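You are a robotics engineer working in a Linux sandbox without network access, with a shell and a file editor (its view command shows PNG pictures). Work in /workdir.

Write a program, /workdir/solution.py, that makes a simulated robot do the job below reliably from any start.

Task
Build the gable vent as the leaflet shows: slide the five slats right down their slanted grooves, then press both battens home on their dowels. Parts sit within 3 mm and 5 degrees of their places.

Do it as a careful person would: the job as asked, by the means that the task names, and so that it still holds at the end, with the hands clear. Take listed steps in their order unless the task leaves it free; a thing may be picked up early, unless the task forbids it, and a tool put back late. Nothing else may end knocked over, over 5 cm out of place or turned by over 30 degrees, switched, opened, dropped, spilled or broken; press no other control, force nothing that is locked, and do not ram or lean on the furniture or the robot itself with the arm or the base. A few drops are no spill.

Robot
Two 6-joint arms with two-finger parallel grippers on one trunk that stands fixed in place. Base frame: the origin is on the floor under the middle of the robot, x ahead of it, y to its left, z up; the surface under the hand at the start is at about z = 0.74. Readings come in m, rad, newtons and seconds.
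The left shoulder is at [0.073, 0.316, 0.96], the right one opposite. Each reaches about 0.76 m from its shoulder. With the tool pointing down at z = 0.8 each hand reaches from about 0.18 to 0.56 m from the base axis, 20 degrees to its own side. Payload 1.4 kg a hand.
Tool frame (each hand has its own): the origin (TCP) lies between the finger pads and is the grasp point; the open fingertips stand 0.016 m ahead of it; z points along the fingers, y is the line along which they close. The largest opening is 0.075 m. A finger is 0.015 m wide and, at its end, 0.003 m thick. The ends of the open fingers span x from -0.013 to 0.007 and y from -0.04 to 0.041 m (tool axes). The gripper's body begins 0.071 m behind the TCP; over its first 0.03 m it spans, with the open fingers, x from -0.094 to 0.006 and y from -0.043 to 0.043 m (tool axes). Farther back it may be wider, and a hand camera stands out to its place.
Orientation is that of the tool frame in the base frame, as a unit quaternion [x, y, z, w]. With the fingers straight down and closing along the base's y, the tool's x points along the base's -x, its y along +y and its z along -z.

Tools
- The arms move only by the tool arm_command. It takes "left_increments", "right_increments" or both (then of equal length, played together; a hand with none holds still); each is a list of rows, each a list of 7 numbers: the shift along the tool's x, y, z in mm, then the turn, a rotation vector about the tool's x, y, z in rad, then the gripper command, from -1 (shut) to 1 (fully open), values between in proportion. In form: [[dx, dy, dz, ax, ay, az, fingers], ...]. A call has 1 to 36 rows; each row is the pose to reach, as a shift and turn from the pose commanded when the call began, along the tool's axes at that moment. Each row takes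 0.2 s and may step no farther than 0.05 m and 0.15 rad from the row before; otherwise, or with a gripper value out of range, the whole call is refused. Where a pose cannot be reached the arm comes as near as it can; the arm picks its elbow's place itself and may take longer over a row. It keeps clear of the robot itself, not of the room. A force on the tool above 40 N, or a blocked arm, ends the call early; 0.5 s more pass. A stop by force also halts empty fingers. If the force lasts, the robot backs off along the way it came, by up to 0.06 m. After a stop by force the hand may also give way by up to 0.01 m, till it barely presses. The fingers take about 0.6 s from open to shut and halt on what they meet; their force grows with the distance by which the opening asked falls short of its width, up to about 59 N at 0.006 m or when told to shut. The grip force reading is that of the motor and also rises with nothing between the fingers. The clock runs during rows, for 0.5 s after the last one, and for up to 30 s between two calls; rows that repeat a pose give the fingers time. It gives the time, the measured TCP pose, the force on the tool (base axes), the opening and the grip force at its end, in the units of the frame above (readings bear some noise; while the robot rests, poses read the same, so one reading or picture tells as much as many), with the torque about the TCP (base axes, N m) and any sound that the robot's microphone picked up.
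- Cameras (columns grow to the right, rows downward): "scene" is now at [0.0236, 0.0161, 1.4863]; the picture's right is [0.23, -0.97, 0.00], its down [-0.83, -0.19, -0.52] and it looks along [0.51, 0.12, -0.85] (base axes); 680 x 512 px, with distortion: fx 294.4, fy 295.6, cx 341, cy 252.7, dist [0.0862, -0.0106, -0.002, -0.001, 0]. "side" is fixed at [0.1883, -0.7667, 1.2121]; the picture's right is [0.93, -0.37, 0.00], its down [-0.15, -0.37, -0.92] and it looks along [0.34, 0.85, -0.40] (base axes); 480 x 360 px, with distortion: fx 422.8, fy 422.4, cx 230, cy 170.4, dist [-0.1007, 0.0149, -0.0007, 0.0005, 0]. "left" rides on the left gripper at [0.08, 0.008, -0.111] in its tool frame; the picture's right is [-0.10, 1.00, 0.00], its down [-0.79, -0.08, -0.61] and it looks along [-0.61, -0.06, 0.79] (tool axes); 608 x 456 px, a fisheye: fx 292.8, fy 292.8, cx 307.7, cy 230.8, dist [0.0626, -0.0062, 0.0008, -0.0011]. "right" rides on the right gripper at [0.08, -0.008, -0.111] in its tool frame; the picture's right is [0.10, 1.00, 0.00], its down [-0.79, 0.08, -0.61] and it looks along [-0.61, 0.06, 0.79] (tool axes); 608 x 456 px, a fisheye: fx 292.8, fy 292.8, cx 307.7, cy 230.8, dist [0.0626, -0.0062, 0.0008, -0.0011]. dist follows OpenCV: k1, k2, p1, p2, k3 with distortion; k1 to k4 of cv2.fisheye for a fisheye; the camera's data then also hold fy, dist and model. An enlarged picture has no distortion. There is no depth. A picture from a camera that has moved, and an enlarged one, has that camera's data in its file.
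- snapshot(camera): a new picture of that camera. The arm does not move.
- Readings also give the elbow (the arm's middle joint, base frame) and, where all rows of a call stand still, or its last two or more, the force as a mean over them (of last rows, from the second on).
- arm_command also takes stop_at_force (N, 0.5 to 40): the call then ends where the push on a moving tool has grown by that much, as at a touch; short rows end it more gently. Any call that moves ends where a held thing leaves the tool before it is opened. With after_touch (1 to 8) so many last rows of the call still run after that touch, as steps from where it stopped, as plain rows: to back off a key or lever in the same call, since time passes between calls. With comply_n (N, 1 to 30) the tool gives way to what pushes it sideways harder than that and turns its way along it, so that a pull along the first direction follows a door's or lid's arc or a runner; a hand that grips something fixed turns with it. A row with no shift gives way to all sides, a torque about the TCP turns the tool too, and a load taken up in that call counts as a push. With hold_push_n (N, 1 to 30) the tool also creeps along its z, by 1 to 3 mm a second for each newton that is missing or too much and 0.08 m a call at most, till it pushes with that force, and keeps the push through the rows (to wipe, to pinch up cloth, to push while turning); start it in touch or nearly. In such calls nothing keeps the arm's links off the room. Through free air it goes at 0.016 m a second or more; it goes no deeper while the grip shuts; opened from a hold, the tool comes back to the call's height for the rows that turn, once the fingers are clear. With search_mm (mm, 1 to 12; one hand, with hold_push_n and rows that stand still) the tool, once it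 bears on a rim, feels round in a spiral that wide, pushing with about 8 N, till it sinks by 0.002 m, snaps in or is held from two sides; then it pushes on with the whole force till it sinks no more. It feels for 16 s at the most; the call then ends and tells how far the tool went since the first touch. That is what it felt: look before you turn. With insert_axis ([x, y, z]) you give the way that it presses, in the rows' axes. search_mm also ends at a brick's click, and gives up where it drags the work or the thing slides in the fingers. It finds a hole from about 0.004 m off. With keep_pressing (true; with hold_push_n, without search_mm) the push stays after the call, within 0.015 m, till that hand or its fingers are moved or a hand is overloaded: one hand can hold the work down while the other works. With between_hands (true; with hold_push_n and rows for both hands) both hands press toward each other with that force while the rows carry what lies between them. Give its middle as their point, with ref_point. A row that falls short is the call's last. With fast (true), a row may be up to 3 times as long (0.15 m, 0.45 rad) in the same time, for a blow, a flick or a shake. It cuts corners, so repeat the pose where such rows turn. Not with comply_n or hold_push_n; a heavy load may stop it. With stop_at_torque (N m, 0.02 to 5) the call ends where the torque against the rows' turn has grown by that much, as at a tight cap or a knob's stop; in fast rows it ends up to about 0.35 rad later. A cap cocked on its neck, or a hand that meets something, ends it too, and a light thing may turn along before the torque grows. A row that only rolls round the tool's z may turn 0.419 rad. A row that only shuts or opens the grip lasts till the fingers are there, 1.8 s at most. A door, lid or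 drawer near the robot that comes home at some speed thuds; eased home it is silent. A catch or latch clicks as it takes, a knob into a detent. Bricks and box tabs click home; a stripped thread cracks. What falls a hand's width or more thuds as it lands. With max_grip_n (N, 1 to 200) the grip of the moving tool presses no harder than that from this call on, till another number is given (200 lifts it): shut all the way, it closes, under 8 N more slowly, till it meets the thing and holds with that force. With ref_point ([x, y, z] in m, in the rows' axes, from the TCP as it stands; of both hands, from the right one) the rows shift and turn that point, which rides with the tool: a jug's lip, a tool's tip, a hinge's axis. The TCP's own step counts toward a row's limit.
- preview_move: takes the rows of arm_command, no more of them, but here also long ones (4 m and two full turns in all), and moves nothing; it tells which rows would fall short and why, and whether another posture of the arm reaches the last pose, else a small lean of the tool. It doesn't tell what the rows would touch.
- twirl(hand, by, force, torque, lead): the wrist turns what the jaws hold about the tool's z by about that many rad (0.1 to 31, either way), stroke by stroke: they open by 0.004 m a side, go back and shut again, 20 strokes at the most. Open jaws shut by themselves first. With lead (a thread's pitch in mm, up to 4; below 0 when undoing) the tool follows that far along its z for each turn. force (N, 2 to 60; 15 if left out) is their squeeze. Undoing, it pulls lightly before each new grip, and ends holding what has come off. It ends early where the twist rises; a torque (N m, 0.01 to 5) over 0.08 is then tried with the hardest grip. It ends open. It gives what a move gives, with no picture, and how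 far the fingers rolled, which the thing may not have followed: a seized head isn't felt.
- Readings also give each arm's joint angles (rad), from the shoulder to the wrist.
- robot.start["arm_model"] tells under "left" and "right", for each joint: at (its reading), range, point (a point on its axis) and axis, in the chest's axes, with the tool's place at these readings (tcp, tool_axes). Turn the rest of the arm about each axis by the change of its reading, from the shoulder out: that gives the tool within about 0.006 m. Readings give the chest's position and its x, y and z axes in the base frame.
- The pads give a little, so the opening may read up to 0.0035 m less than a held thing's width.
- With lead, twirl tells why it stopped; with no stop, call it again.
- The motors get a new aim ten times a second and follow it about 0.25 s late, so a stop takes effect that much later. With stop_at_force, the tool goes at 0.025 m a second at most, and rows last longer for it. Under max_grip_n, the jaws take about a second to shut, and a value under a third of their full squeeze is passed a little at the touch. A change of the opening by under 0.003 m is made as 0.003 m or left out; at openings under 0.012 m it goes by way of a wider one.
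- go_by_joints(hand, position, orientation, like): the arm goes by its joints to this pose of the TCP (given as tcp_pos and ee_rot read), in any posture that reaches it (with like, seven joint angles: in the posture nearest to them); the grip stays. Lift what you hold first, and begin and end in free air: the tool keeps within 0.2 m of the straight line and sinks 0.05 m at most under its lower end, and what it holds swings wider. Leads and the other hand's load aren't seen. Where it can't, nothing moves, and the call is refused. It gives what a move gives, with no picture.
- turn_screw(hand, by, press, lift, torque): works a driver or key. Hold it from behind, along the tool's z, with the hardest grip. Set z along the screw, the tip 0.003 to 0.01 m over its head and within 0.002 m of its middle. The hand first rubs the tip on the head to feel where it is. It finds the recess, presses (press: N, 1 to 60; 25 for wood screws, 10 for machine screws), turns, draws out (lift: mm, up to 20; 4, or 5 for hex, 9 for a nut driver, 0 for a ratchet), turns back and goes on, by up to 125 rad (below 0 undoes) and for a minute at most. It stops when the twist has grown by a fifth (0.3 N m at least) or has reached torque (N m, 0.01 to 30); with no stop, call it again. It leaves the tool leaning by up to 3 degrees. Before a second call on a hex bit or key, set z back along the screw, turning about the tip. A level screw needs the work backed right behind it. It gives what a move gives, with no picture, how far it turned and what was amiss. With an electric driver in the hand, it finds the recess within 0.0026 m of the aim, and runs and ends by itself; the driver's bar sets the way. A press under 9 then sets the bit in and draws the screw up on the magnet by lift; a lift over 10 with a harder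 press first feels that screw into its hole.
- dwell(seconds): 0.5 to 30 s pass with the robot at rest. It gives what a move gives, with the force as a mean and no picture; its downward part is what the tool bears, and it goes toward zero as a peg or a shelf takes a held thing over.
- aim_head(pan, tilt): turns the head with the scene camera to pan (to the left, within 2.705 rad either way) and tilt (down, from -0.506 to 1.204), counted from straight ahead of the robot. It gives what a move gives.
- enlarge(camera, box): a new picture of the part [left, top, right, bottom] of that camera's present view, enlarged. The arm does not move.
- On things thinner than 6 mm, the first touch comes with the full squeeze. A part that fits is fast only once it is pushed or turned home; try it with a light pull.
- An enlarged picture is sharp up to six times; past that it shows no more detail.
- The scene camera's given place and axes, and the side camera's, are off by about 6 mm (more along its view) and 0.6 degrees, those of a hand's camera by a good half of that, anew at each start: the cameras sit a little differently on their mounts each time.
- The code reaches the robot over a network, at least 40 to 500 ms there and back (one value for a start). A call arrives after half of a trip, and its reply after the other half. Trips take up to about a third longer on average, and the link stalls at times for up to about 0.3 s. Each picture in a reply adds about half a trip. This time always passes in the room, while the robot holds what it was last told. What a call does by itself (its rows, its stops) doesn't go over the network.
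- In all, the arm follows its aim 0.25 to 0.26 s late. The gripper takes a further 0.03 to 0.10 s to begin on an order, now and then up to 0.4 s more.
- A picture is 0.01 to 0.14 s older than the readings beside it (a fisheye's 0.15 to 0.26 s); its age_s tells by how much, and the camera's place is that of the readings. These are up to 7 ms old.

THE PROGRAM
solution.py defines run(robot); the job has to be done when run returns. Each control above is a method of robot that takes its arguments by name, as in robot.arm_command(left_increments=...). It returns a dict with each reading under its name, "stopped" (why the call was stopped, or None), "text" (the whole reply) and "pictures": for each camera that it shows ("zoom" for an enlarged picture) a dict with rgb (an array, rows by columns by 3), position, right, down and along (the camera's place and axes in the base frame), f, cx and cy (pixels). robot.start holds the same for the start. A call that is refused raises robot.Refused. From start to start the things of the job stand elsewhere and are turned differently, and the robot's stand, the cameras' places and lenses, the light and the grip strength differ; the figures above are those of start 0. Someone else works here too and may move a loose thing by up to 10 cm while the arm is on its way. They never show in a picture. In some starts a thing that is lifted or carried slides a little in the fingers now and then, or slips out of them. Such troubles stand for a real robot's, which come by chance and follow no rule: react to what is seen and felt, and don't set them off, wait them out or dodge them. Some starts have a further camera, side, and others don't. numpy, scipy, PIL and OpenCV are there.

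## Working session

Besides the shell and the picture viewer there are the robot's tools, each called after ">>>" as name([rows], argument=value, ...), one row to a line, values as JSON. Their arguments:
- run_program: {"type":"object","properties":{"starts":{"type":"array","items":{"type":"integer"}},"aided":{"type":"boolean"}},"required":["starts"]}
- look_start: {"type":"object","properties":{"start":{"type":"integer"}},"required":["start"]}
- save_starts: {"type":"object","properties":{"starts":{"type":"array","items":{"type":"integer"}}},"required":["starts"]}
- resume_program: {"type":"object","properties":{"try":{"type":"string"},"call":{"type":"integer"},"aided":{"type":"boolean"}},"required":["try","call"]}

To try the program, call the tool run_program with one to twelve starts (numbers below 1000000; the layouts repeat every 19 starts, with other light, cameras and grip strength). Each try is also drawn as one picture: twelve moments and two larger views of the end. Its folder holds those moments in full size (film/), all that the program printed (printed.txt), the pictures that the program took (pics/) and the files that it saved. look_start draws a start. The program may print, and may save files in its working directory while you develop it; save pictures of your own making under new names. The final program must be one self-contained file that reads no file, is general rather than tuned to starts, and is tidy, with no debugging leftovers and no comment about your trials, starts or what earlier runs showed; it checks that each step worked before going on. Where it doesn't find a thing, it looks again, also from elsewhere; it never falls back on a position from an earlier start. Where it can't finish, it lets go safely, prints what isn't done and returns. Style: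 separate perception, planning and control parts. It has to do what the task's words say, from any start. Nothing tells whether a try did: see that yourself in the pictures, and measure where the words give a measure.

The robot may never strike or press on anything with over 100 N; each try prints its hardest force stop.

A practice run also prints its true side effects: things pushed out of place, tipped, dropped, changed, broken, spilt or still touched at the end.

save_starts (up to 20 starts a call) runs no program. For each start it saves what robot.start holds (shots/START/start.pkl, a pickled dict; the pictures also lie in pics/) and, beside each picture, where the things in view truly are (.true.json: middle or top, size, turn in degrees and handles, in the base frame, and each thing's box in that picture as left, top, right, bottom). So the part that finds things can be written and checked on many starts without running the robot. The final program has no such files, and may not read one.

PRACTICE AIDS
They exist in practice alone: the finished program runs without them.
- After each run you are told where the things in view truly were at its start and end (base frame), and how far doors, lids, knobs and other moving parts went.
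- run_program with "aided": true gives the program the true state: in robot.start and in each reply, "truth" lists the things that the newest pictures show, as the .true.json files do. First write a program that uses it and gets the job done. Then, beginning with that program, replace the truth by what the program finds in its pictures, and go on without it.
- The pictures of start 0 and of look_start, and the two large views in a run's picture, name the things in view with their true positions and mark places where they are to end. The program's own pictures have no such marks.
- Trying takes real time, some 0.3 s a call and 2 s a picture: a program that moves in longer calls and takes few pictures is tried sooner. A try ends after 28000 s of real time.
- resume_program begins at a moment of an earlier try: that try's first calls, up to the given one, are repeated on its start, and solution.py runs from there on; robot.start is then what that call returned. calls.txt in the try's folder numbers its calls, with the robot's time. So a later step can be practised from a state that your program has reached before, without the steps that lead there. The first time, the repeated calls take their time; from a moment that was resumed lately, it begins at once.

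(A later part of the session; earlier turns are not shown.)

```bash
cd /workdir && cat src/e_arm.py src/f_bench.py
```

```text
# =============================================================================
# Control: moving the arms
# =============================================================================

FULL_OPENING = 75 * MM
OUT_OF_REACH = 'out of reach'


class Setback(Exception):
    """A step did not work out."""


class Arm:
    """One arm. Its methods take the poses at which the tool is truly to be, not those that it would read."""

    TRAIL = np.array([2.5, 6.0, 1.5, 0.0, 4.0, 2.2]) * 1e-3   # how far friction lets each joint trail its aim
    STIFFNESS = np.array([80.0, 80.0, 80.0, 10.0, 10.0, 10.0])   # N m for each rad that a joint trails its aim
    ROW_SHIFT, ROW_TURN = 30 * MM, 0.1

    def __init__(self, rig, side):
        self.rig, self.side = rig, side
        self.model = ArmModel(side, rig.robot.start)
        self.calibration = Calibration(self.model)
        self.hand, self.lens = Estimate(np.eye(4)), None
        self.correction, self.is_placed = np.eye(4), False
        self.load, self.held_gap = None, 0.0
        self.read(rig.robot.start)
        self.aim, self.slack, self.opening = self.joints, np.zeros(6), self.gap
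        self.free_lead = np.zeros(6)

    def read(self, reply):
        self.reading = pose(Rotation.from_quat(reply[self.side + '_ee_rot']).as_matrix(), reply[self.side + '_tcp_pos'])
        self.joints = self.model.joints(self.reading)
        self.gap = reply[self.side + '_finger_gap']
        self.force = np.array(reply[self.side + '_ft_force'])
        self.hand.local = self.calibration.tool(self.joints) @ self.correction

    @property
    def pose(self):
        return self.hand.pose

    def sighted(self, learn):
        """Takes over the place at which vision has just put the hand."""
        if learn:
            self.calibration.learn(self.joints, self.pose, self.hand.doubt)
        self.correction = inverse(self.calibration.tool(self.joints)) @ self.pose
        self.is_placed = True

    def joints_for(self, tool):
        return self.calibration.joints(tool @ inverse(self.correction))

    def room_at(self, tool):
        return self.calibration.room(self.calibration.joints(tool))

    def solids(self, joints=None, opening=None):
        """(estimate, solid) pairs of the links and the gripper, as they stand or at other joint angles."""
        hand = self.hand if joints is None else Estimate(self.calibration.tool(joints))
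        links = self.calibration.links(self.joints if joints is None else joints)
        gripper = gripper_solids(round(self.gap if opening is None else opening, 3))
        return [(Estimate(link), solid) for link, solid in zip(links, LINKS)] + [(hand, solid) for solid in gripper]

    def _rows(self, start, aims):
        back, fingers = inverse(self.model.tool(start)), float(np.clip(2 * self.opening / FULL_OPENING - 1, -1, 1))
        rows, last = [], np.zeros(3)
        for aim in aims:
            offset, rotation = np.split(to_vector(back @ self.model.tool(aim)), 2)
            last = min(rotation, rotation - 2 * np.pi * unit(rotation), key=lambda v: np.linalg.norm(v - last))
            rows.append([*(offset / MM).tolist(), *last.tolist(), fingers])
        return {self.side + '_increments': rows}

    def _play(self, aims, **options):
        """Sends joint aims as rows. Returns why they were cut short, if they were."""
        self.is_placed = False
        for first in range(0, len(aims), 30):
            reply = self.rig.call('arm_command', **self._rows(self.aim, aims[first:first + 30]), **options)
            for aim in aims[first:first + 30]:
                self.slack, self.aim = np.clip(self.slack + aim - self.aim, -self.TRAIL, self.TRAIL), aim
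            if reply['stopped'] or OUT_OF_REACH in reply['text']:
                self.aim, self.slack = self.joints, np.zeros(6)
                return reply['stopped'] or OUT_OF_REACH
        return None

    def may_follow(self, path):
        """Whether the robot itself finds every one of these joint readings in reach and clear of its body."""
        some = path[np.unique(np.linspace(0, len(path) - 1, 20).astype(int))]
        return 'fall short' not in self.rig.call('preview_move', **self._rows(self.joints, some))['text']

    @property
    def lead(self):
        """How far the aim lies beyond the joints, to make up for weight and other loads."""
        return self.aim - self.slack - self.joints

    def follow(self, path, pace=1.0, lead=None, may_stop=False):
        """Goes through joint readings, keeping the present lead unless another is given, and comes to rest."""
        lead, slack, last, corners = self.lead if lead is None else lead, self.slack, self.joints, [self.aim]
        for joints in path:
            share = smoothstep(np.abs(joints - last), 0.5e-3, 2e-3)
            slack, last = slack + share * (self.TRAIL * np.sign(joints - last) - slack), joints
            corners.append(joints + lead + slack)
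        fine = np.vstack([np.linspace(a, b, 8, endpoint=False) for a, b in zip(corners, corners[1:])] + [corners[-1]])
        tools = self.model.tool(fine)
        steps = [max(distance / self.ROW_SHIFT, angle / self.ROW_TURN) for distance, angle in map(apart, tools, tools[1:])]
        progress = np.r_[0, np.cumsum(steps)] / pace + np.arange(len(fine)) * 1e-9
        count = int(np.ceil(1.25 * progress[-1]))
        time = np.arange(1, count + 1) / count
        eased = (time - 0.25 * np.sin(2 * np.pi * time) / (2 * np.pi)) * progress[-1]
        aims = np.stack([np.interp(eased, progress, column) for column in fine.T], -1)
        stopped = self._play([*aims, aims[-1], aims[-1]])
        distance, angle = apart(self.reading, self.model.tool(path[-1]))
        if self.has_dropped():
            raise Setback(f'the {self.side} hand has lost its load')
        if distance > 70 * MM or angle > 20 * DEG:
            self.aim, self.slack = self.joints, np.zeros(6)
            raise Setback(f'the {self.side} arm did not get where it should')
        if stopped and not may_stop and (stopped != OUT_OF_REACH or distance > 10 * MM or angle > 3 * DEG):
            raise Setback(f'the {self.side} arm was stopped: {stopped}')

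    def glide(self, *targets, pace=0.4, lead=None):
        """Goes in straight lines through the targets."""
        path = []
        for start, end in zip((self.pose,) + targets, targets):
            distance, angle = apart(start, end)
            count = int(max(distance / (15 * MM), angle / 0.08)) + 1
            path += [self.joints_for(blend(start, end, (i + 1) / count)) for i in range(count)]
        if self.calibration.room(np.array(path)).min() < min(-0.1, self.calibration.room(self.joints) - 0.02):
            raise Setback(f'the {self.side} arm does not reach that far')
        self.follow(path, pace, lead)
        note('    glide', self.side[0], len(path), md(to_vector(inverse(targets[-1]) @ self.pose)), self.force, 'room %.2f' % self.calibration.room(self.joints))

    def settle(self, target, within=1.2 * MM, tries=4):
        """Corrects until the tool is at the target; a turn counts as the shift that it makes 0.1 m away."""
        last = np.inf
        for _ in range(tries):
            distance, angle = apart(self.pose, target)
            if distance < within and angle * 0.1 < within * 0.6:
                return
            if distance > max(0.85 * last, 8 * MM):
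                raise Setback(f'something is in the way of the {self.side} hand')
            last = distance
            self.glide(target)

    def travel(self, path):
        """Goes a long way through free air, slowing down at each corner."""
        self.aim, self.correction = self.joints + self.slack, np.eye(4)
        for corner in path:
            self.follow([corner])
        self.free_lead = self.lead

    def press(self, force, lead):
        """Leans on what the tool touches with a force, given in the base's axes, and then eases off to that lead."""
        slopes = (self.model.tool(self.joints + 1e-5 * np.eye(6)) - self.model.tool(self.joints))[:, :3, 3] / 1e-5
        self.follow([self.joints], 0.4, lead + slopes @ force / self.STIFFNESS, may_stop=True)
        note('press', force, self.force, self.gap * 1000)
        self.follow([self.joints], 0.6, lead)

    def has_dropped(self):
        return self.load is not None and self.gap < self.held_gap / 2

    def open(self, opening):
        self.opening = opening
        self._play([self.aim] * 3)

    def close(self, force=200):
        self.opening = 0.0
        self._play([self.aim] * 6, max_grip_n=force)


class Rig:
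    """The robot: two arms and its cameras."""

    def __init__(self, robot):
        self.robot, self.snaps = robot, 0
        self.left, self.right = Arm(self, 'left'), Arm(self, 'right')
        self.arms = (self.left, self.right)

    def other(self, arm):
        return self.left if arm is self.right else self.right

    def call(self, control, **arguments):
        try:
            reply = getattr(self.robot, control)(**arguments)
        except self.robot.Refused as refusal:
            raise Setback(f'{control} was refused: {refusal}') from refusal
        self.snaps += any('heard' in line and 'snap' in line for line in reply['text'].splitlines())
        if 'left_tcp_pos' in reply:
            for arm in self.arms:
                arm.read(reply)
        return reply

    def screens(self):
        return self.left.solids() + self.right.solids()


# =============================================================================
# Perception: what stands where on the bench
# =============================================================================

SEEN = 0.58          # the support from which a body counts as seen
ENOUGH_EDGES = 12    # with less than this in view, nothing is concluded
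STILL = on_bench(1 * MM, 0.3 * DEG)
NUDGED = on_bench(4 * MM, 1.5 * DEG)
UNMOVED = spreads(0.4 * MM, 0.08 * DEG)
IN_HAND = (3 * MM, 0.5 * MM, 3 * MM, 0.7 * DEG, 2 * DEG, 0.4 * DEG)
SLID = (8 * MM, 0.5 * MM, 6 * MM, 0.7 * DEG, 5 * DEG, 0.4 * DEG)
IN_SLOT = (2 * MM, 2.5 * MM, 0, 4.5 * DEG, 0, 0.4 * DEG)
IN_GROOVE = (1 * MM, 0.3 * MM, 8 * MM, 0.3 * DEG, 2.5 * DEG, 0.1 * DEG)
ON_DOWELS = (0.4 * MM, 0.4 * MM, 4 * MM, 1 * DEG, 1.5 * DEG, 0.15 * DEG)


class Bench:
    """The world model, and the looking that keeps it up to date."""

    AREA = (0.22, -0.75), (0.82, 0.75)
    WORK_DEPTH = 0.40

    def __init__(self, rig):
        self.rig = rig
        self.frame = Body(FRAME, shift(z=FRAME_TOP))
        self.rack = Body(RACK, flat(0, 0, RACK_SLAT_Z, -90 * DEG))
        self.slats = [Body(SLAT, rack_slot(slot), base=self.rack) for slot in range(GROOVES)]
        self.battens = [Body(BATTEN, shift(z=BENCH_Z + BATTEN_SIZE[2] / 2)) for _ in range(2)]
        self.found = []
        self.head, self.wide_view = None, None
        self.front = None
        for arm in rig.arms:
            arm.lens = self._lens_place(arm, rig.robot.start['pictures'][arm.side])

    @staticmethod
    def _lens_place(arm, data):
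        """Finds where a hand camera sits on its gripper from the way that it sees the open fingers."""
        reported = inverse(arm.reading) @ reported_place(data)
        lens = Estimate(reported, spreads(3.5 * MM, 0.35 * DEG))
        scene = Scene([Picture(data, lens, matter=darkness)], [Body(FINGERS, np.eye(4))])
        scene.search(lens)
        scene.refine([lens])
        return Estimate(lens.pose if scene.support()[0] > 0.7 else reported, base=arm.hand)

    def bodies(self):
        everything = [self.frame, self.rack, *self.slats, *self.battens]
        return [body for body in everything if any(body.rides_on(root) for root in self.found) or self.is_held(body)]

    def is_held(self, body):
        return any(body.rides_on(arm.hand) for arm in self.rig.arms)

    def riders(self, root):
        return [body for body in (self.frame, *self.slats, *self.battens) if body.rides_on(root)]

    def racked(self):
        """The slats that stand in the rack, from the nearest to the farthest."""
        return sorted(self.riders(self.rack), key=lambda slat: slat.local[1, 3])

    def empty_slots(self):
        slots = [rack_slot(slot) for slot in range(GROOVES)]
        return [slot for slot in slots if all(abs(slat.local[1, 3] - slot[1, 3]) > RACK_PITCH / 2 for slat in self.racked())]

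    def fitted(self):
        """The parts on the frame, each with its groove or stile."""
        return {part: int(np.sign(part.local[0, 3])) if part.shape is BATTEN
                else round((part.local[1, 3] - slat_seat(0)[1, 3]) / GROOVE_PITCH)
                for part in self.slats + self.battens if part.base is self.frame}

    def empty_grooves(self):
        """In the leaflet's order."""
        return [groove for groove in reversed(range(GROOVES)) if groove not in map(self.fitted().get, self.slats)]

    def empty_stiles(self):
        return [stile for stile in (-1, 1) if stile not in map(self.fitted().get, self.battens)]

    def take_up(self, arm, part, hold):
        """Notes that a hand has a part, with the tool at `hold` in the part's axes."""
        self.found = [root for root in self.found if root is not part]
        part.base, part.local = arm.hand, inverse(hold)
        arm.load, arm.held_gap = part, arm.gap

    def put_down(self, arm, base, local):
        part, arm.load = arm.load, None
        part.base, part.local = base, local
        if base is None:
            self.found.append(part)

    def lose(self, arm):
        """Notes that a load has fallen: it is taken to lie below the hand until it has been found."""
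        part, arm.load = arm.load, None
        height = FRAME_TOP if part is self.frame else BENCH_Z + BATTEN_SIZE[2] / 2
        part.base, part.local = None, flat(*part.pose[:2, 3], height, yaw_of(part.pose))

    def hand_picture(self, arm):
        data = self.rig.call('snapshot', camera=arm.side)['pictures'][arm.side]
        arm.hand.loosen(UNMOVED if arm.is_placed else arm.calibration.spread(arm.joints))
        return Picture(data, arm.lens, self.rig.screens())

    def head_picture(self, low, high):
        """An enlarged picture of a part of the bench."""
        corners = self.wide_view.pixels(box_corners((*low, BENCH_Z), (*high, BENCH_Z + 0.09)))
        box = np.clip([corners.min(0), corners.max(0)], 0, self.wide_view.size - 1).astype(int).ravel().tolist()
        return Picture(self.rig.call('enlarge', camera='scene', box=box)['pictures']['zoom'], self.head, self.rig.screens())

    def head_pictures(self):
        (near, right), (far, left) = self.AREA
        edges = np.linspace(right, left, 5)
        return [self.head_picture((near + 0.06, a), (far - 0.06, b)) for a, b in zip(edges, edges[1:])]

    def aim_head(self):
        self.rig.call('aim_head', pan=0.0, tilt=1.0)
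        data = self.rig.call('snapshot', camera='scene')['pictures']['scene']
        self.head = Estimate(reported_place(data), (4 * MM, 4 * MM, 7 * MM) + (0.5 * DEG,) * 3)
        self.wide_view = Picture(data, self.head)

    def measure_front(self):
        """The bench's front edge is where the picture gets darker toward the robot all along a line."""
        xs, ys = np.arange(0.2, 0.42, 2 * MM), np.linspace(-0.35, 0.35, 70)
        grid = np.stack(np.meshgrid(xs, ys, [BENCH_Z]), -1)[:, :, 0]
        brightness = np.log(self.wide_view.sample(self.wide_view.pixels(grid))[..., 1] + 20)
        self.front = xs[2 + np.argmax(np.percentile(brightness[:, 4:] - brightness[:, :-4], 30, axis=0))]

    def find(self, root, pictures, reach=None, also=(), least=SEEN):
        """Seeks a thing that rests on the bench, anywhere or within reach of its last place.
        The estimates in `also` are refined along with it. Returns whether it was found with more than the `least` support."""
        if root.shape is SLAT:
            return self.find_slat(root, pictures)
        riders = self.riders(root)
        known = [body for body in self.bodies() if not body.rides_on(root)]
        middle, points, outward = top_outline(root, riders)
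        low, high = np.array(self.AREA)
        if reach is not None:
            span = reach + np.hypot(*np.abs(points).max(0))
            low, high = np.maximum(low, middle[:2, 3] - span), np.minimum(high, middle[:2, 3] + span)
        scene = Scene(pictures, known + riders + [root] * (root not in riders))
        estimates = [root, *also]
        before, results = [estimate.local for estimate in estimates], []
        for x, y, yaw in PlanView(pictures, middle[2, 3], low, high, known).matches(points, outward, 5):
            for angle in yaw + np.array([0, np.pi]):
                turned = abs(wrap(angle - yaw_of(middle)))
                if turned > np.pi / 2 and not (root is self.frame and len(riders) == 1):
                    continue
                for estimate, local in zip(estimates, before):
                    estimate.local = local
                root.local = flat(x, y, middle[2, 3], angle) @ inverse(middle) @ root.local
                root.loosen(on_bench(6 * MM, 2 * DEG))
                scene.refine(estimates, riders, reaches=(8, 6, 4, 3, 2, 2))
                share, expected = scene.support(riders)
                results.append((share * min(1, expected / ENOUGH_EDGES), [estimate.local for estimate in estimates]))
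        share, places = max(results, key=lambda result: result[0])
        for estimate, local in zip(estimates, places if share > least else before):
            estimate.local = local
        root.loosen(NUDGED)
        if share > least and root not in self.found:
            self.found.append(root)
        note('find', root, share, [round(r[0], 2) for r in results])
        return share > least

    def find_slat(self, slat, pictures):
        """Seeks a fallen slat in the rack's empty slots and in the next groove."""
        places = [(self.rack, slot, (12 * MM, *IN_SLOT[1:])) for slot in self.empty_slots()]
        places += [(self.frame, slat_seat(groove), IN_GROOVE) for groove in self.empty_grooves()[:1]]
        results = [(SEEN, None, slat.local)]
        for slat.base, slat.local, spread in places:
            scene = Scene(pictures, self.bodies())
            scene.search(slat.loosen(spread), [slat])
            share, expected = scene.support([slat])
            results.append((share * min(1, expected / ENOUGH_EDGES), slat.base, slat.local if slat.base is self.rack else slat.prior))
        _, slat.base, slat.local = max(results, key=lambda result: result[0])
        note('find slat', slat, [round(r[0], 2) for r in results])
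        return slat.base is not None

    def missing(self):
        roots = [self.frame, self.rack] + [part for part in self.slats + self.battens if part.base is None]
        return [root for root in roots if root not in self.found and self.riders(root)]

    def survey(self):
        """Checks on everything with the head camera and seeks what is missing. Learns how this camera truly stands."""
        pictures = self.head_pictures()
        scene = Scene(pictures, self.bodies())
        for root in list(self.found):
            scene.refine([root.loosen(NUDGED)], self.riders(root))
            share, expected = scene.support(self.riders(root)) if self.riders(root) else (0, 0)
            root.local = root.prior
            note('survey', root, share, expected)
            if expected > ENOUGH_EDGES and share < 0.5:
                self.found.remove(root)
            elif expected > ENOUGH_EDGES and share < 0.88:
                self.find(root, pictures, 0.13, least=share + 0.08)
        for root in self.missing():
            if self.find(root, pictures, also=[] if self.found else [self.head]) and self.front is None:
                for other in self.found:
                    other.loosen(on_bench(20 * MM, 3 * DEG))
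                Scene(pictures, self.bodies()).refine([self.head, *self.found])

    def look(self, arms, loose=(), learn=True):
        """Places the hands by what their cameras see, and refines the `loose` (estimate, spread) pairs with them.
        Returns the scene."""
        pictures = [self.hand_picture(arm) for arm in arms]
        scene = Scene(pictures, self.bodies())
        resting = [body for body in scene.bodies if not self.is_held(body)]
        placed, shifted = [], False
        for arm, picture in zip(arms, pictures):
            if not arm.is_placed:
                scene.search(arm.hand, resting, [picture])
            shifted |= scene.search_wider(arm.hand, Calibration.WIDEST, resting, [picture])
            if any(self.bears_out(scene, self.riders(root), [picture]) for root in self.found):
                placed.append(arm)
            else:
                arm.hand.local = arm.hand.prior
        for root in self.found:
            root.loosen(NUDGED if shifted else STILL)
        for estimate, spread in loose:
            scene.search(estimate.loosen(spread), self.riders(estimate))
        for arm in placed:
            if arm.load is not None and len(placed) > 1 and not arm.is_placed:
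                scene.search(arm.hand)
        estimates = [estimate for estimate, _ in loose]
        estimates += [root for root in self.found if root not in estimates and self.bears_out(scene, self.riders(root))]
        bodies = [body for body in scene.bodies if any(body.rides_on(estimate) for estimate in estimates)]
        scene.refine(estimates + [arm.hand for arm in placed], bodies)
        if any([scene.slide(arm.load) for arm in placed if arm.load in estimates]):
            note('slid')
            scene.refine(estimates + [arm.hand for arm in placed], bodies)
        for arm in placed:
            arm.sighted(learn)
        if shifted: note('shifted')
        watch(scene, arms, placed, estimates)
        return scene

    def inspect(self, arms, root, loose=(), again=True):
        """Looks at a thing that is worked on. If it isn't where it was, it counts as missing and the step has to be
        begun `again`; or else it is sought nearby."""
        before = [estimate.local for estimate, _ in loose]
        scene = self.look(arms, loose)
        parts = self.riders(root) if root is self.rack else [root]
        for slat in parts if root is self.rack else ():
            if self.belies(scene, slat, 0.65):
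                scene.search(slat.loosen(IN_SLOT), [slat])
        if any(self.belies(scene, part) for part in parts):
            for (estimate, _), local in zip(loose, before):
                estimate.local = local
            if again or not self.find(root, scene.pictures, 0.13):
                self.found.remove(root)
                raise Setback('a thing is not where it was')
        return scene

    @staticmethod
    def belies(scene, body, least=0.5):
        share, expected = scene.support([body])
        return expected > ENOUGH_EDGES and share < least

    @staticmethod
    def bears_out(scene, bodies, pictures=None, least=SEEN):
        share, expected = scene.support(bodies, pictures) if bodies else (0, 0)
        return share > least and expected > ENOUGH_EDGES
```

```bash
cd /workdir && cat src/g_plan.py src/h_grips.py
```

```text
# =============================================================================
# Planning: clearance, paths and places to look from
# =============================================================================

FINGERS_DOWN = turn('y', np.pi)
THINGS_TOP = BENCH_Z + 0.09


@functools.lru_cache(None)
def skin_of(solids, spacing):
    return np.vstack([solid.skin(spacing) for solid in solids])


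def nearest(points, obstacles, least=0.05):
    """The least distance from points to (pose, solid) pairs, if it is under `least`."""
    for place, solid in obstacles:
        corners = apply(place, solid.corners)
        near = points[np.all((points > corners.min(0) - least) & (points < corners.max(0) + least), 1)]
        if len(near):
            least = min(least, solid.distance(apply(inverse(place), near)).min())
    return least


def gap_to_stand(points):
    return np.maximum(points[..., 0] - STAND_FRONT, points[..., 2] - STAND_TOP)


def in_sight(cameras, point):
    """For each pose of a hand camera, whether a point lies in the part of its picture that the gripper leaves free."""
    x, y, z = unit(np.einsum('nji,nj->ni', cameras[:, :3, :3], point - cameras[:, :3, 3])).T
    return (y > -0.65) & (y < np.minimum(np.abs(x) - 0.17, 0.45)) & (z > 0.57)


class Space:
    """Answers where an arm and its load may go."""

    GAP = 20 * MM     # kept to everything on a long way
    BERTH = 35 * MM   # kept to the other arm on top of that
    # Where the gripper, its camera and the wrist stand out farthest, in the tool's axes.
    EXTREMES = np.array([(-95, -45, -71), (-95, 45, -71), (100, 0, -113), (-44, 0, -170), (-44, 0, -270)]) * MM

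    def __init__(self, bench):
        self.bench, self.rig = bench, bench.rig
        self.random = np.random.default_rng(0)
        self.setbacks = 0   # in a row; the more there are, the more the choices vary

    def strain(self, arm, tools):
        """How hard tool poses are for an arm: 0 where it has room to spare, infinite where it can't take them."""
        room = arm.room_at(tools)
        extremes = np.swapaxes(tools[..., :3, :3] @ self.EXTREMES.T + tools[..., :3, 3:], -1, -2)
        gap = (np.minimum(gap_to_stand(extremes), extremes[..., 0] - TRUNK_FRONT) - (0, 0, 0.02, 0.04, 0.04)).min(-1)
        cost = 4 * np.maximum(0.35 - room, 0) + 6 * np.maximum(0.25 - room, 0) + 25 * np.maximum(0.04 - gap, 0)
        return np.where((room < max(0.13 - 0.015 * self.setbacks, 0.06)) | (gap < 10 * MM), np.inf, cost)

    def resting(self):
        return [(body.pose, solid) for body in self.bench.bodies() if not self.bench.is_held(body) for solid in body.shape.solids]

    def far_limit(self):
        """Nothing goes farther back than the parts lie or the work needs: the leaflet stands there."""
        return max([self.bench.front + self.bench.WORK_DEPTH]
                   + [apply(place, solid.corners)[:, 0].max() + 10 * MM for place, solid in self.resting()])

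    def carried(self, arm):
        """Surface points of the arm's load, in the tool's axes."""
        points = [apply(inverse(arm.pose) @ body.pose, skin_of(tuple(body.shape.solids), 9 * MM))
                  for body in self.bench.bodies() if body.rides_on(arm.hand)]
        return np.vstack(points + [np.zeros((0, 3))])

    def partner(self, arm):
        """The other arm and its load as obstacles."""
        other = self.rig.other(arm)
        load = [(body, solid) for body in self.bench.bodies() if body.rides_on(other.hand) for solid in body.shape.solids]
        return [(estimate.pose, solid) for estimate, solid in other.solids() + load]

    def gauge(self, arm, partner=None, berth=BERTH):
        """A function that gives the least gap which the arm keeps at given joint readings."""
        things, partner, far = self.resting(), partner or self.partner(arm), self.far_limit()
        floor = THINGS_TOP if self.bench.missing() else BENCH_Z
        gripper = gripper_solids(round(max(arm.gap, arm.opening), 3))
        on_tool = np.vstack([skin_of(tuple(gripper[:4]), 16 * MM), skin_of(tuple(gripper[4:]), 8 * MM), self.carried(arm)])

        def clearance(joints):
            links = [apply(place, skin_of((solid,), 35 * MM)) for place, solid in zip(arm.calibration.links(joints), LINKS)]
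            hand = apply(arm.calibration.tool(joints), on_tool)
            points = np.vstack([hand, *links[1:]])
            return min(points[:, 2].min() - floor, far + 20 * MM - points[:, 0].max(),
                       gap_to_stand(points).min(), hand[:, 0].min() - TRUNK_FRONT,
                       nearest(points[points[:, 2] < THINGS_TOP + 0.05], things),
                       nearest(np.vstack([points, links[0]]), partner, berth + 0.03) - berth)

        return clearance

    def route(self, arm, target):
        """Joint readings that lead to a tool pose, or None. Paths grow from both ends until two of them meet."""
        start, goal, clearance = arm.joints, arm.calibration.joints(target), self.gauge(arm)
        tight = [(end, clearance(end) - 2 * MM) for end in (start, goal)]
        if arm.calibration.room(goal) < 0 or tight[1][1] < -2 * MM:
            return None

        def steps(a, b):
            return np.linspace(a, b, int(np.abs(b - a).max() / 0.04) + 2)[1:]

        def free(a, b):
            return all(clearance(q) >= min(self.GAP, *(gap + 0.04 * np.abs(q - end).max() for end, gap in tight))
                       for q in self.random.permutation(steps(a, b)))

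        trees, refusals = ([[start]], [[goal]]), 0
        for attempt in range(240):
            grown, other = trees[attempt % 2], trees[1 - attempt % 2]
            path = grown[self.random.integers(len(grown))]
            if attempt:
                via = self._stray(arm, path[-1], other[0][0], 0.2 + attempt / 100)
                if arm.calibration.room(via) < 0.06 or not free(path[-1], via):
                    continue
                path = path + [via]
                grown.append(path)
            rest = min(other, key=lambda p: np.linalg.norm(p[-1] - path[-1]))
            if free(path[-1], rest[-1]):
                corners = (path + rest[::-1])[::-1 if attempt % 2 else 1]
                for index in reversed(range(1, len(corners) - 1)):
                    if not refusals and free(corners[index - 1], corners[index + 1]):
                        del corners[index]
                if arm.may_follow(np.vstack(list(map(steps, corners, corners[1:])))):
                    return corners[1:]
                refusals += 1
                if refusals > 3:
                    break
        return None

    def _stray(self, arm, joints, toward, boldness):
        """Joint readings near the given ones: the hand higher up, or drawn in and part of the way on."""
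        if self.random.random() < 0.3:
            return arm.calibration.joints(self.above(arm, arm.calibration.tool(joints), self.random.uniform(0.03, 0.1)))
        tuck = self.random.uniform(0, 0.5) * np.array([0, -1, 0.6, 0.3, 0, 0])
        return joints + self.random.uniform(0, 0.7) * (toward - joints) + tuck + self.random.normal(size=6) * 0.25 * boldness

    @staticmethod
    def above(arm, tool, rise):
        """A pose over the given one, drawn back toward the shoulder as far as the arm's reach asks for."""
        inward = unit((arm.model.base - tool[:3, 3]) * (1, 1, 0))
        places = np.array([shift(*(inward * back + (0, 0, rise))) for back in np.linspace(0, 0.75 * rise, 7)]) @ tool
        return places[np.argmax(np.minimum(arm.room_at(places), min(0.25, arm.room_at(tool)) - 0.02))]

    @staticmethod
    def aside(arm):
        """Where a hand is out of the way and out of the head camera's view of the bench."""
        return shift(0.29, -0.52 * arm.model.sign, 1.0) @ turn('y', -10 * DEG) @ FINGERS_DOWN

    def viewpoints(self, arm, spot, toward, distance, landmarks=(), keep_clear=(), berth=BERTH):
        """Differing tool poses, best first, from which the hand camera sees a spot from about the direction `toward`.
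        `landmarks` are (point, cost of not seeing it) pairs."""
        partner = list(keep_clear) or self.partner(arm)
        offsets = np.array([(turn('z', a) @ turn('y', b))[:3, 2] for b in np.arange(0, 61, 12) * DEG
                            for a in np.linspace(0, 2 * np.pi, int(12 * np.sin(b) / 0.4) + 1, endpoint=False)])
        scales = np.repeat((0.85, 1.0, 1.2, 1.45), len(offsets))
        offsets = np.tile(offsets, (4, 1))
        right = unit(np.cross((0.1, 1.0, 0.0), -offsets))
        eyes = np.array([pose(np.c_[r, np.cross(-o, r), -o], spot + o * distance * s) for r, o, s in zip(right, offsets, scales)])
        costs = np.arccos(np.clip(offsets @ unit(np.array(toward)), -1, 1)) + 1.5 * np.abs(np.log(scales))
        costs += 0.2 * self.setbacks * self.random.normal(size=len(costs))
        # How far the spot lies over and beside the picture's middle.
        glances = np.array([(18, 0), (30, 0), (8, 0), (-4, 0), (22, -18), (22, 18), (5, -30), (5, 30)]) * DEG
        aims = turn('z', np.arange(0, 360, 15) * DEG)[:, None] @ turn('y', -glances[:, 1]) @ turn('x', -glances[:, 0])
        cameras = (eyes[:, None] @ aims.reshape(-1, 4, 4)).reshape(-1, 4, 4)
        eye = np.arange(len(cameras)) // (len(cameras) // len(eyes))
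        tools = cameras @ inverse(arm.lens.local)
        joints = arm.calibration.joints(tools)
        room = arm.calibration.room(joints)
        cameras, eye, tools, joints, room = (values[room > 0.12] for values in (cameras, eye, tools, joints, room))
        costs = costs[eye] + 1.5 * np.maximum(0.35 - room, 0) + 0.08 * np.abs(joints - arm.joints).max(1)
        for point, cost in [(spot, 0.3), *landmarks]:
            hidden = np.any([solid.hides(apply(inverse(place), point), apply(inverse(place), eyes[:, :3, 3]), 0)
                             for place, solid in partner], 0)
            costs += cost * (hidden[eye] | ~in_sight(cameras, point))
        order = np.argsort(costs)[:4000]
        corners = np.vstack([solid.corners for solid in gripper_solids(FULL_OPENING)[::2]])[::3]
        corners = (tools[order, :3] @ np.c_[corners, np.ones(len(corners))].T).transpose(0, 2, 1)
        roomy = np.all([solid.distance(apply(inverse(place), corners)).min(1) > berth + self.GAP for place, solid in partner], 0)
        clearance, given = self.gauge(arm, partner, berth), []
        for index in order[roomy][:500]:
            if all(np.abs(joints[index] - other).max() > 0.4 for other in given) and clearance(joints[index]) > self.GAP:
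                given.append(joints[index])
                yield tools[index]


# =============================================================================
# Planning: how to hold the parts, and where the frame and the rack have to stand
# =============================================================================

EITHER_END = turn('z', np.array([0, np.pi]))
SLAT_GRIP_Z = SLAT_SIZE[2] / 2 - 4 * MM
BATTEN_GRIP_Z = 21 * MM - BATTEN_SIZE[2] / 2
WALL_GRIP_Z = -16 * MM
POISED, LET_GO = 120 * MM, np.arange(14, 44, 3) * MM   # heights of a slat over its seat, along the groove
# One corner dips into its groove and is pushed against the groove's back; then the other end follows.
SLAT_ENTRY = ((110.5 * MM, 58 * MM, 5 * DEG), (110.5 * MM, 36 * MM, 5 * DEG), (118.5 * MM, 36 * MM, 5 * DEG),
              (118 * MM, 30 * MM, 2 * DEG), (116 * MM, 24 * MM, 0, -1 * MM), (114 * MM, 18 * MM, 0, 0))
SLAT_RELEASE_OPENING = 18 * MM
PLAY = 18 * MM   # how much wider than a part the fingers stand as they go round it
SLAT_SLANT, BATTEN_SLANT = 4 * DEG, 9 * DEG


def holds(offsets, height, leans):
    """Tool poses in the axes of a part that lies along x and is taken from above, and how awkward each one is."""
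    pairs = list(itertools.product(np.array(offsets) * MM, np.array(leans) * DEG))
    return (np.array([shift(offset, 0, height) @ turn('y', lean) @ FINGERS_DOWN for offset, lean in pairs]),
            np.array([abs(offset) / 0.1 + abs(lean) / (60 * DEG) for offset, lean in pairs]))


SLAT_HOLDS = holds((0, -30, 30), SLAT_GRIP_Z, (0, -10, 10, -20))
BATTEN_HOLDS = holds((0, -30, 30, -60, 60), BATTEN_GRIP_Z, (0, -12, 12, -24, 24))
WALL_HOLDS = holds((0, -40, 40, -80, 80), WALL_GRIP_Z, (0, -20, 20))
RAILS = [shift(y=side * (FRAME_SIZE[1] - WALL) / 2) for side in (-1, 1)]
STILES = [shift(side * (FRAME_SIZE[0] - WALL) / 2) @ turn('z', 90 * DEG) for side in (-1, 1)]


def slat_entry(side, outward, height, roll, across=-1.8 * MM):
    """A slat's pose in its seat's axes, given by the lower corner of the end that goes in first."""
    return (shift(side * outward, across, height) @ turn('y', side * roll)
            @ shift(-side * SLAT_SIZE[0] / 2, 0, SLAT_SIZE[2] / 2))


def cheapest(options, costs):
    if not np.isfinite(costs).any():
        raise Setback('a step is out of reach')
    return options[np.unravel_index(np.argmin(costs), costs.shape)]


def release_height(groove, hold):
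    """How far over its seat a slat has to be let go for the gripper to stay clear of the frame."""
    points = skin_of(tuple(gripper_solids(SLAT_RELEASE_OPENING)), 5 * MM)
    walls = [(np.eye(4), solid) for solid in FRAME.solids]
    return next((height for height in LET_GO
                 if nearest(apply(slat_seat(groove) @ shift(z=height) @ hold, points), walls) > 4 * MM), LET_GO[-1])


def footprint(body, over=0.0):
    """Points that cover in plan what of a body stands higher than `over` on the bench."""
    points = apply(body.pose, skin_of(tuple(body.shape.solids), 30 * MM))
    points = points[points[:, 2] > BENCH_Z + over]
    return points[np.unique(np.round(points[:, :2] / (8 * MM)), axis=0, return_index=True)[1]]


def outline_gaps(frames, points):
    """For each frame pose, the distance in plan from the frame to the nearest of the points."""
    gaps = np.full(len(frames), np.inf)
    for point in points:
        local = np.einsum('nji,nj->ni', frames[:, :2, :2], point[:2] - frames[:, :2, 3])
        gaps = np.minimum(gaps, (np.abs(local) - FRAME_SIZE[:2] / 2).max(1))
    return gaps


def crowding(part, tools, width, boxes, size):
    """The cost of the open gripper's nearness to a box on the bench: poses of the box x tool poses in the part's axes."""
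    points = skin_of(tuple(gripper_solids(width + PLAY)), 12 * MM)
    points = np.swapaxes(tools[..., :3, :3] @ points.T + tools[..., :3, 3:], -1, -2)
    low = np.ma.masked_where(points[..., 2:].repeat(2, -1) > BENCH_Z + size[2] + 4 * MM - part.pose[2, 3], points[..., :2])
    least, most = (np.reshape(bound(-2).filled(0), (-1, 2)) for bound in (low.min, low.max))
    boxes = inverse(part.pose) @ boxes
    offsets, halves, axes = boxes[:, None, :2, 3] - (least + most) / 2, (most - least) / 2, boxes[:, :2, :2]
    gaps = np.maximum(np.abs(offsets) - halves - np.abs(axes)[:, None] @ size[:2] / 2,
                      np.abs(offsets @ axes) - halves @ np.abs(axes) - size[:2] / 2).max(-1)
    return np.where(gaps < 2 * MM, np.inf, 100 * np.maximum(8 * MM - gaps, 0)).reshape(-1, *tools.shape[:-2])


class Planner:
    """Chooses holds, and places for the frame and the rack, so that every step is within the arms' reach."""

    LATER = 2.5             # the cost of a batten that needs a further move of the frame
    MEANWHILE = 6.0         # the cost of holding a batten while the frame is moved
    MOVE = 0.6              # the cost of one move of the frame
    LIFTS = ((40 * MM, 0.0), (110 * MM, 0.7), (0.0, 0.4))

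    def __init__(self, space):
        self.space, self.bench, self.rig, self.strain = space, space.bench, space.rig, space.strain

    def fitting(self, arm, seats, stages, usual, fresh):
        """The cost of bringing a part to each seat by way of some poses: seats x holds x the part's two ways round.
        Unless a fresh part is meant, the hold that the arm has on its load is the only one."""
        tools, costs = usual if fresh or arm.load is None else (inverse(arm.load.local)[None], np.zeros(1))
        ways = [seats[:, None, None] @ (stage @ EITHER_END @ tools[:, None]) for stage in stages]
        return np.max([self.strain(arm, way) for way in ways], 0) + costs[:, None]

    def slat_fitting(self, frames, groove):
        stages = shift(z=LET_GO[2]), slat_entry(-1, *SLAT_ENTRY[0]), slat_entry(1, *SLAT_ENTRY[0])
        return self.fitting(self.rig.left, frames @ slat_seat(groove), stages, SLAT_HOLDS, False)

    def batten_fitting(self, frames, stile, fresh=False):
        costs = self.fitting(self.rig.right, frames @ batten_seat(stile), (shift(), shift(z=35 * MM)), BATTEN_HOLDS, fresh)
        return np.minimum(costs, self.MEANWHILE + BATTEN_HOLDS[1][:, None]) if fresh else costs

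    def taking(self, arm, place, usual, slant):
        """The ways to take a resting part with each usual hold, and their costs.
        The fingers may come in askew by `slant`: the part rights itself as they shut."""
        slants, pivot = np.repeat([0, -slant, slant], 2), shift(z=usual[0][0, 2, 3])
        tools = (pivot @ turn('x', slants) @ np.tile(EITHER_END, (3, 1, 1)) @ inverse(pivot))[:, None] @ usual[0]
        costs = np.maximum(self.strain(arm, place @ tools), self.strain(arm, shift(z=25 * MM) @ place @ tools))
        return tools, costs + 3.5 * np.abs(slants)[:, None]

    def slat_holds(self, place, groove):
        """The holds on a slat that stands in the rack, and what it costs to take and fit it with each."""
        tools, costs = self.taking(self.rig.left, place, SLAT_HOLDS, SLAT_SLANT)
        return tools, costs + self.slat_fitting(self.bench.frame.pose[None], groove)[0].min(1)

    def batten_taking(self, batten, frames):
        """The ways to take a batten, and their costs for each frame pose."""
        tools, costs = self.taking(self.rig.right, batten.pose, BATTEN_HOLDS, BATTEN_SLANT)
        other = self.bench.battens[batten is self.bench.battens[0]]
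        size = FRAME_SIZE + (0, 0, BATTEN_SIZE[2])
        if other.base is self.bench.frame:
            frames, size = frames @ shift(np.sign(other.local[0, 3]) * 4.5 * MM), size + (9 * MM, 0, 0)
        elif other.base is None:
            costs = costs + np.minimum(crowding(batten, tools, BATTEN_SIZE[1], other.pose[None], BATTEN_SIZE), 1.0)
        return tools, costs + crowding(batten, tools, BATTEN_SIZE[1], frames, size)

    def batten_hold(self, batten, stile):
        tools, (costs,) = self.batten_taking(batten, self.bench.frame.pose[None])
        return cheapest(tools, costs + self.batten_fitting(self.bench.frame.pose[None], stile, fresh=True)[0].min(1))

    def _pulls(self, frames):
        """For each pull of the rack toward the robot: the pose of its farthest slat, and which frame poses allow it."""
        rack, slats = self.bench.rack.pose, self.bench.racked()
        outline = apply(inverse(rack), np.vstack([footprint(body) for body in (self.bench.rack, *slats)]))
        allowed = np.ones(len(frames), bool)
        least_gap = np.minimum(12 * MM, outline_gaps(frames, apply(rack, outline)))
        for pull in np.arange(0, 131, 10) * MM:
            moved = rack @ shift(y=-pull)
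            if pull:
                on_bench_yet = apply(moved, (0, outline[:, 1].min(), 0))[0] > self.bench.front - 35 * MM
                allowed = allowed & on_bench_yet & (outline_gaps(frames, apply(moved, outline)) >= least_gap)
            yield pull, moved @ slats[-1].local, allowed

    def rack_pull(self, groove):
        """How far the rack should come toward the robot, along its length, for its slats to be within reach."""
        costs = {pull: self.slat_holds(place, groove)[1].min() + 0.4 * (pull > 0) + 4 * pull
                 for pull, place, allowed in self._pulls(self.bench.frame.pose[None]) if allowed[0]}
        return min(costs, key=costs.get)

    def rack_handle(self, distance):
        """The slat by which the rack is best slid that far, and the hold on it."""
        arm, slid = self.rig.left, self.bench.rack.pose @ shift(y=distance)
        options = []
        for slat in self.bench.racked():
            tools, costs = self.taking(arm, slat.pose, SLAT_HOLDS, SLAT_SLANT)
            costs = np.maximum(costs, self.strain(arm, slid @ slat.local @ tools)) + 2 * SLAT_HOLDS[1]
            options.append((slat, tools, costs + abs(slat.local[1, 3])))
        slat, tools, costs = min(options, key=lambda option: option[2].min())
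        return slat, cheapest(tools, costs)

    def slat_supply(self, frames):
        """For each frame pose, the cost of getting at the farthest slat in the rack."""
        cost = np.full(len(frames), np.inf)
        for _, place, allowed in self._pulls(frames):
            taking = (self.taking(self.rig.left, place, SLAT_HOLDS, SLAT_SLANT)[1] + SLAT_HOLDS[1]).min()
            cost = np.where(allowed, np.minimum(cost, taking), cost)
            if taking == 0:
                break
        return cost

    def batten_costs(self, frames, stiles):
        """What it costs to take a batten and put it on a stile: a list of (batten, stile, cost for each frame pose).
        The other batten's cost on the other stile is included."""
        arm, costs = self.rig.right, {}
        battens = [batten for batten in self.bench.battens if batten.base is not self.bench.frame]
        for batten in battens:
            taking = None if batten is arm.load else self.batten_taking(batten, frames)[1].min(1)
            for stile in stiles:
                fitting = self.batten_fitting(frames, stile, fresh=taking is not None).min(2)
                costs[batten, stile] = (fitting if taking is None else fitting + taking).min(1)
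        return [(batten, stile, cost + sum(np.minimum(later, self.LATER) for (b, s), later in costs.items()
                                           if b is not batten and s != stile))
                for (batten, stile), cost in costs.items() if arm.load in (None, batten)]

    def next_batten(self, stiles):
        """The batten to fit next, and its stile. Taking the nearer one first makes room for the frame."""
        frame = self.bench.frame.pose
        return min(self.batten_costs(frame[None], stiles), key=lambda c: c[2][0] + 3 * apart(c[0].pose, frame)[0])[:2]

    def parking(self, arm):
        """Where the arm can best set its load down: a slat in the rack, a batten on a free part of the bench.
        Returns what the part then rides on, and its pose on that."""
        bench, part = self.bench, arm.load
        if part.shape is SLAT:
            base, places = bench.rack, np.array(bench.empty_slots())
        else:
            xs, ys, yaws = bench.front + np.arange(0.16, 0.27, 0.05), np.arange(-0.55, 0.56, 0.05), np.arange(-40, 41, 20) * DEG
            base, skin, things = None, skin_of(tuple(BATTEN.solids), 20 * MM), self.space.resting()
            places = [flat(x, y, BENCH_Z + BATTEN_SIZE[2] / 2, yaw) for x, y, yaw in itertools.product(xs, ys, yaws)]
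            places = np.array([place for place in places if nearest(apply(place, skin), things) > 40 * MM])
        places = places.reshape(-1, 1, 4, 4) @ EITHER_END
        tools = (places if base is None else base.pose @ places) @ inverse(part.local)
        return base, cheapest(places, self.strain(arm, tools) + self.strain(arm, shift(z=40 * MM) @ tools) + tools[..., 0, 3])

    def service(self, frames, grooves, stiles):
        """The cost of the remaining work for each frame pose; infinite where not even its next part can be done."""
        battens = np.min([cost for *_, cost in self.batten_costs(frames, stiles)], 0) / 2
        if not grooves:
            return battens
        slats = np.max([self.slat_fitting(frames, groove).min((1, 2)) for groove in {grooves[0], grooves[-1]}], 0)
        if self.rig.left.load is None and self.bench.racked():
            slats = slats + self.slat_supply(frames)
        return slats + np.minimum(battens, self.LATER)

    def _neighbours(self):
        return [body for body in self.bench.bodies() if not body.rides_on(self.bench.frame) and not self.bench.is_held(body)]

    def _gaps(self, frames, over=0.0):
        """For each frame pose, the room to spare beside the things that stand higher than `over` on the bench."""
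        return outline_gaps(frames, [point for body in self._neighbours() for point in footprint(body, over)])

    @staticmethod
    def _is_free(tool, bodies):
        """Whether a gripper that is open for the frame's wall stays clear of the bodies."""
        points = apply(tool, skin_of(tuple(gripper_solids(WALL + PLAY)), 12 * MM))
        return nearest(points, [(body.pose, solid) for body in bodies for solid in body.shape.solids], 5 * MM) > 4 * MM

    def _depths(self, frames):
        """How far each frame pose reaches toward the robot and away from it."""
        half = np.abs(frames[:, 0, :2]) @ FRAME_SIZE[:2] / 2
        return frames[:, 0, 3] - half, frames[:, 0, 3] + half

    def _spots(self):
        """Poses at which the frame can be put down, and how tight each one is."""
        spots = np.array([flat(0, y, FRAME_TOP, yaw) for y in np.arange(-0.2, 0.17, 0.01) for yaw in np.arange(-180, 180, 10) * DEG])
        spots[:, 0, 3] = self.bench.front + self._depths(spots)[1]
        spots = np.vstack([shift(margin * MM) @ spots for margin in (-15, -4, 8, 25, 45, 65, 85, 105, 125, 145)])
        spots = spots[self._depths(spots)[1] < self.space.far_limit()]
        gaps = self._gaps(spots)
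        tightness = 25 * (np.maximum(30 * MM - gaps, 0) + np.maximum(self.bench.front + 8 * MM - self._depths(spots)[0], 0))
        return spots[gaps > 10 * MM], tightness[gaps > 10 * MM]

    def _way(self, arm, hold, goal, lift):
        """Frame poses from its place to the goal if it can be taken there at that height, else None."""
        start = flat(*self.bench.frame.pose[:2, 3], FRAME_TOP + lift, yaw_of(self.bench.frame.pose))
        shares = np.linspace(0, 1, 13)
        turned = wrap(yaw_of(goal) - yaw_of(start))
        near_limit, far_limit = self.bench.front * (lift == 0), self.space.far_limit() + 10 * MM
        for angle, inward, sideways in itertools.product((turned, turned - np.sign(turned) * 2 * np.pi),
                                                         (0, 0.04, 0.08), (0, -0.03, 0.03)):
            way = start @ turn('z', angle * shares)
            way[:, :2, 3] += np.outer(shares, (goal - start)[:2, 3]) + np.outer(np.abs(np.sin(np.pi * shares)) ** 0.7, (-inward, sideways))
            near, far = self._depths(way)
            if near.min() > min(near_limit, near[0], near[-1]) - 10 * MM and far.max() < far_limit and arm.room_at(way @ hold).min() > 0.1:
                gaps = self._gaps(way, max(lift - 22 * MM, 0))
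                if (gaps.min() >= min(15 * MM, gaps[0] - 2 * MM, gaps[-1] - 2 * MM)
                        and all(self._is_free(place @ hold, self._neighbours()) for place in (*way[2::2], goal))):
                    return list(way)
        return None

    def frame_move(self, arms, grooves, stiles, thrifty=True, elsewhere=False):
        """The next move of the frame as (arm, hold, poses), or None where it is best left as it stands.
        With `elsewhere`, its present place has proved to be a bad one."""
        here, loaded = self.bench.frame.pose, len(grooves) < GROOVES
        staying = self.service(here[None], grooves, stiles)[0] + 3 * elsewhere
        if staying < (self.MOVE if thrifty and not loaded else 1.5):
            return None
        spots, tightness = self._spots()
        walls = RAILS if loaded else RAILS + STILES
        grips = [(wall @ end @ tool, self.MOVE + cost) for wall in walls for end in EITHER_END for tool, cost in zip(*WALL_HOLDS)]
        in_the_way = self._neighbours() + [batten for batten in self.bench.battens if batten.base is self.bench.frame]
        choices = [(arm, hold, cost) for hold, cost in grips for arm in arms]
        strains = np.array([self.strain(arm, spots @ hold) + tightness for arm, hold, _ in choices]) / 2
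        prices = np.array([cost for *_, cost in choices])[:, None]
        to_go = serving = self.service(spots, grooves, stiles)
        for _ in range(2):
            to_go = np.minimum(to_go, (strains + prices + (strains + to_go).min(1, keepdims=True, initial=np.inf)).min(0) + 0.3)
        turns = np.abs(wrap(np.arctan2(spots[:, 1, 0], spots[:, 0, 0]) - yaw_of(here)))
        distances = np.linalg.norm((spots - here)[:, :2, 3], axis=1)
        to_go = np.where(turns < 25 * DEG, serving, to_go) + 3 * (elsewhere & (turns < 20 * DEG) & (distances < 40 * MM))
        costs = to_go + strains + prices + distances + (1.0 if loaded else 0.05) * turns
        costs = costs + np.array([self.strain(arm, here @ hold) / 2 if self._is_free(here @ hold, in_the_way) else np.inf
                                  for arm, hold, _ in choices])[:, None]
        best, least = None, staying
        for index in np.argsort(costs, axis=None)[:400]:
            (arm, hold, _), goal, cost = choices[index // len(spots)], spots[index % len(spots)], costs.flat[index]
            for lift, extra in self.LIFTS[2:] if loaded else self.LIFTS:
                way = self._way(arm, hold, goal, lift) if cost + extra < least else None
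                if way is not None:
                    best, least = (arm, hold, way), cost + extra
        note('frame move', staying, least, best and [best[0].side, best[1], best[2][-1]])
        return best
```

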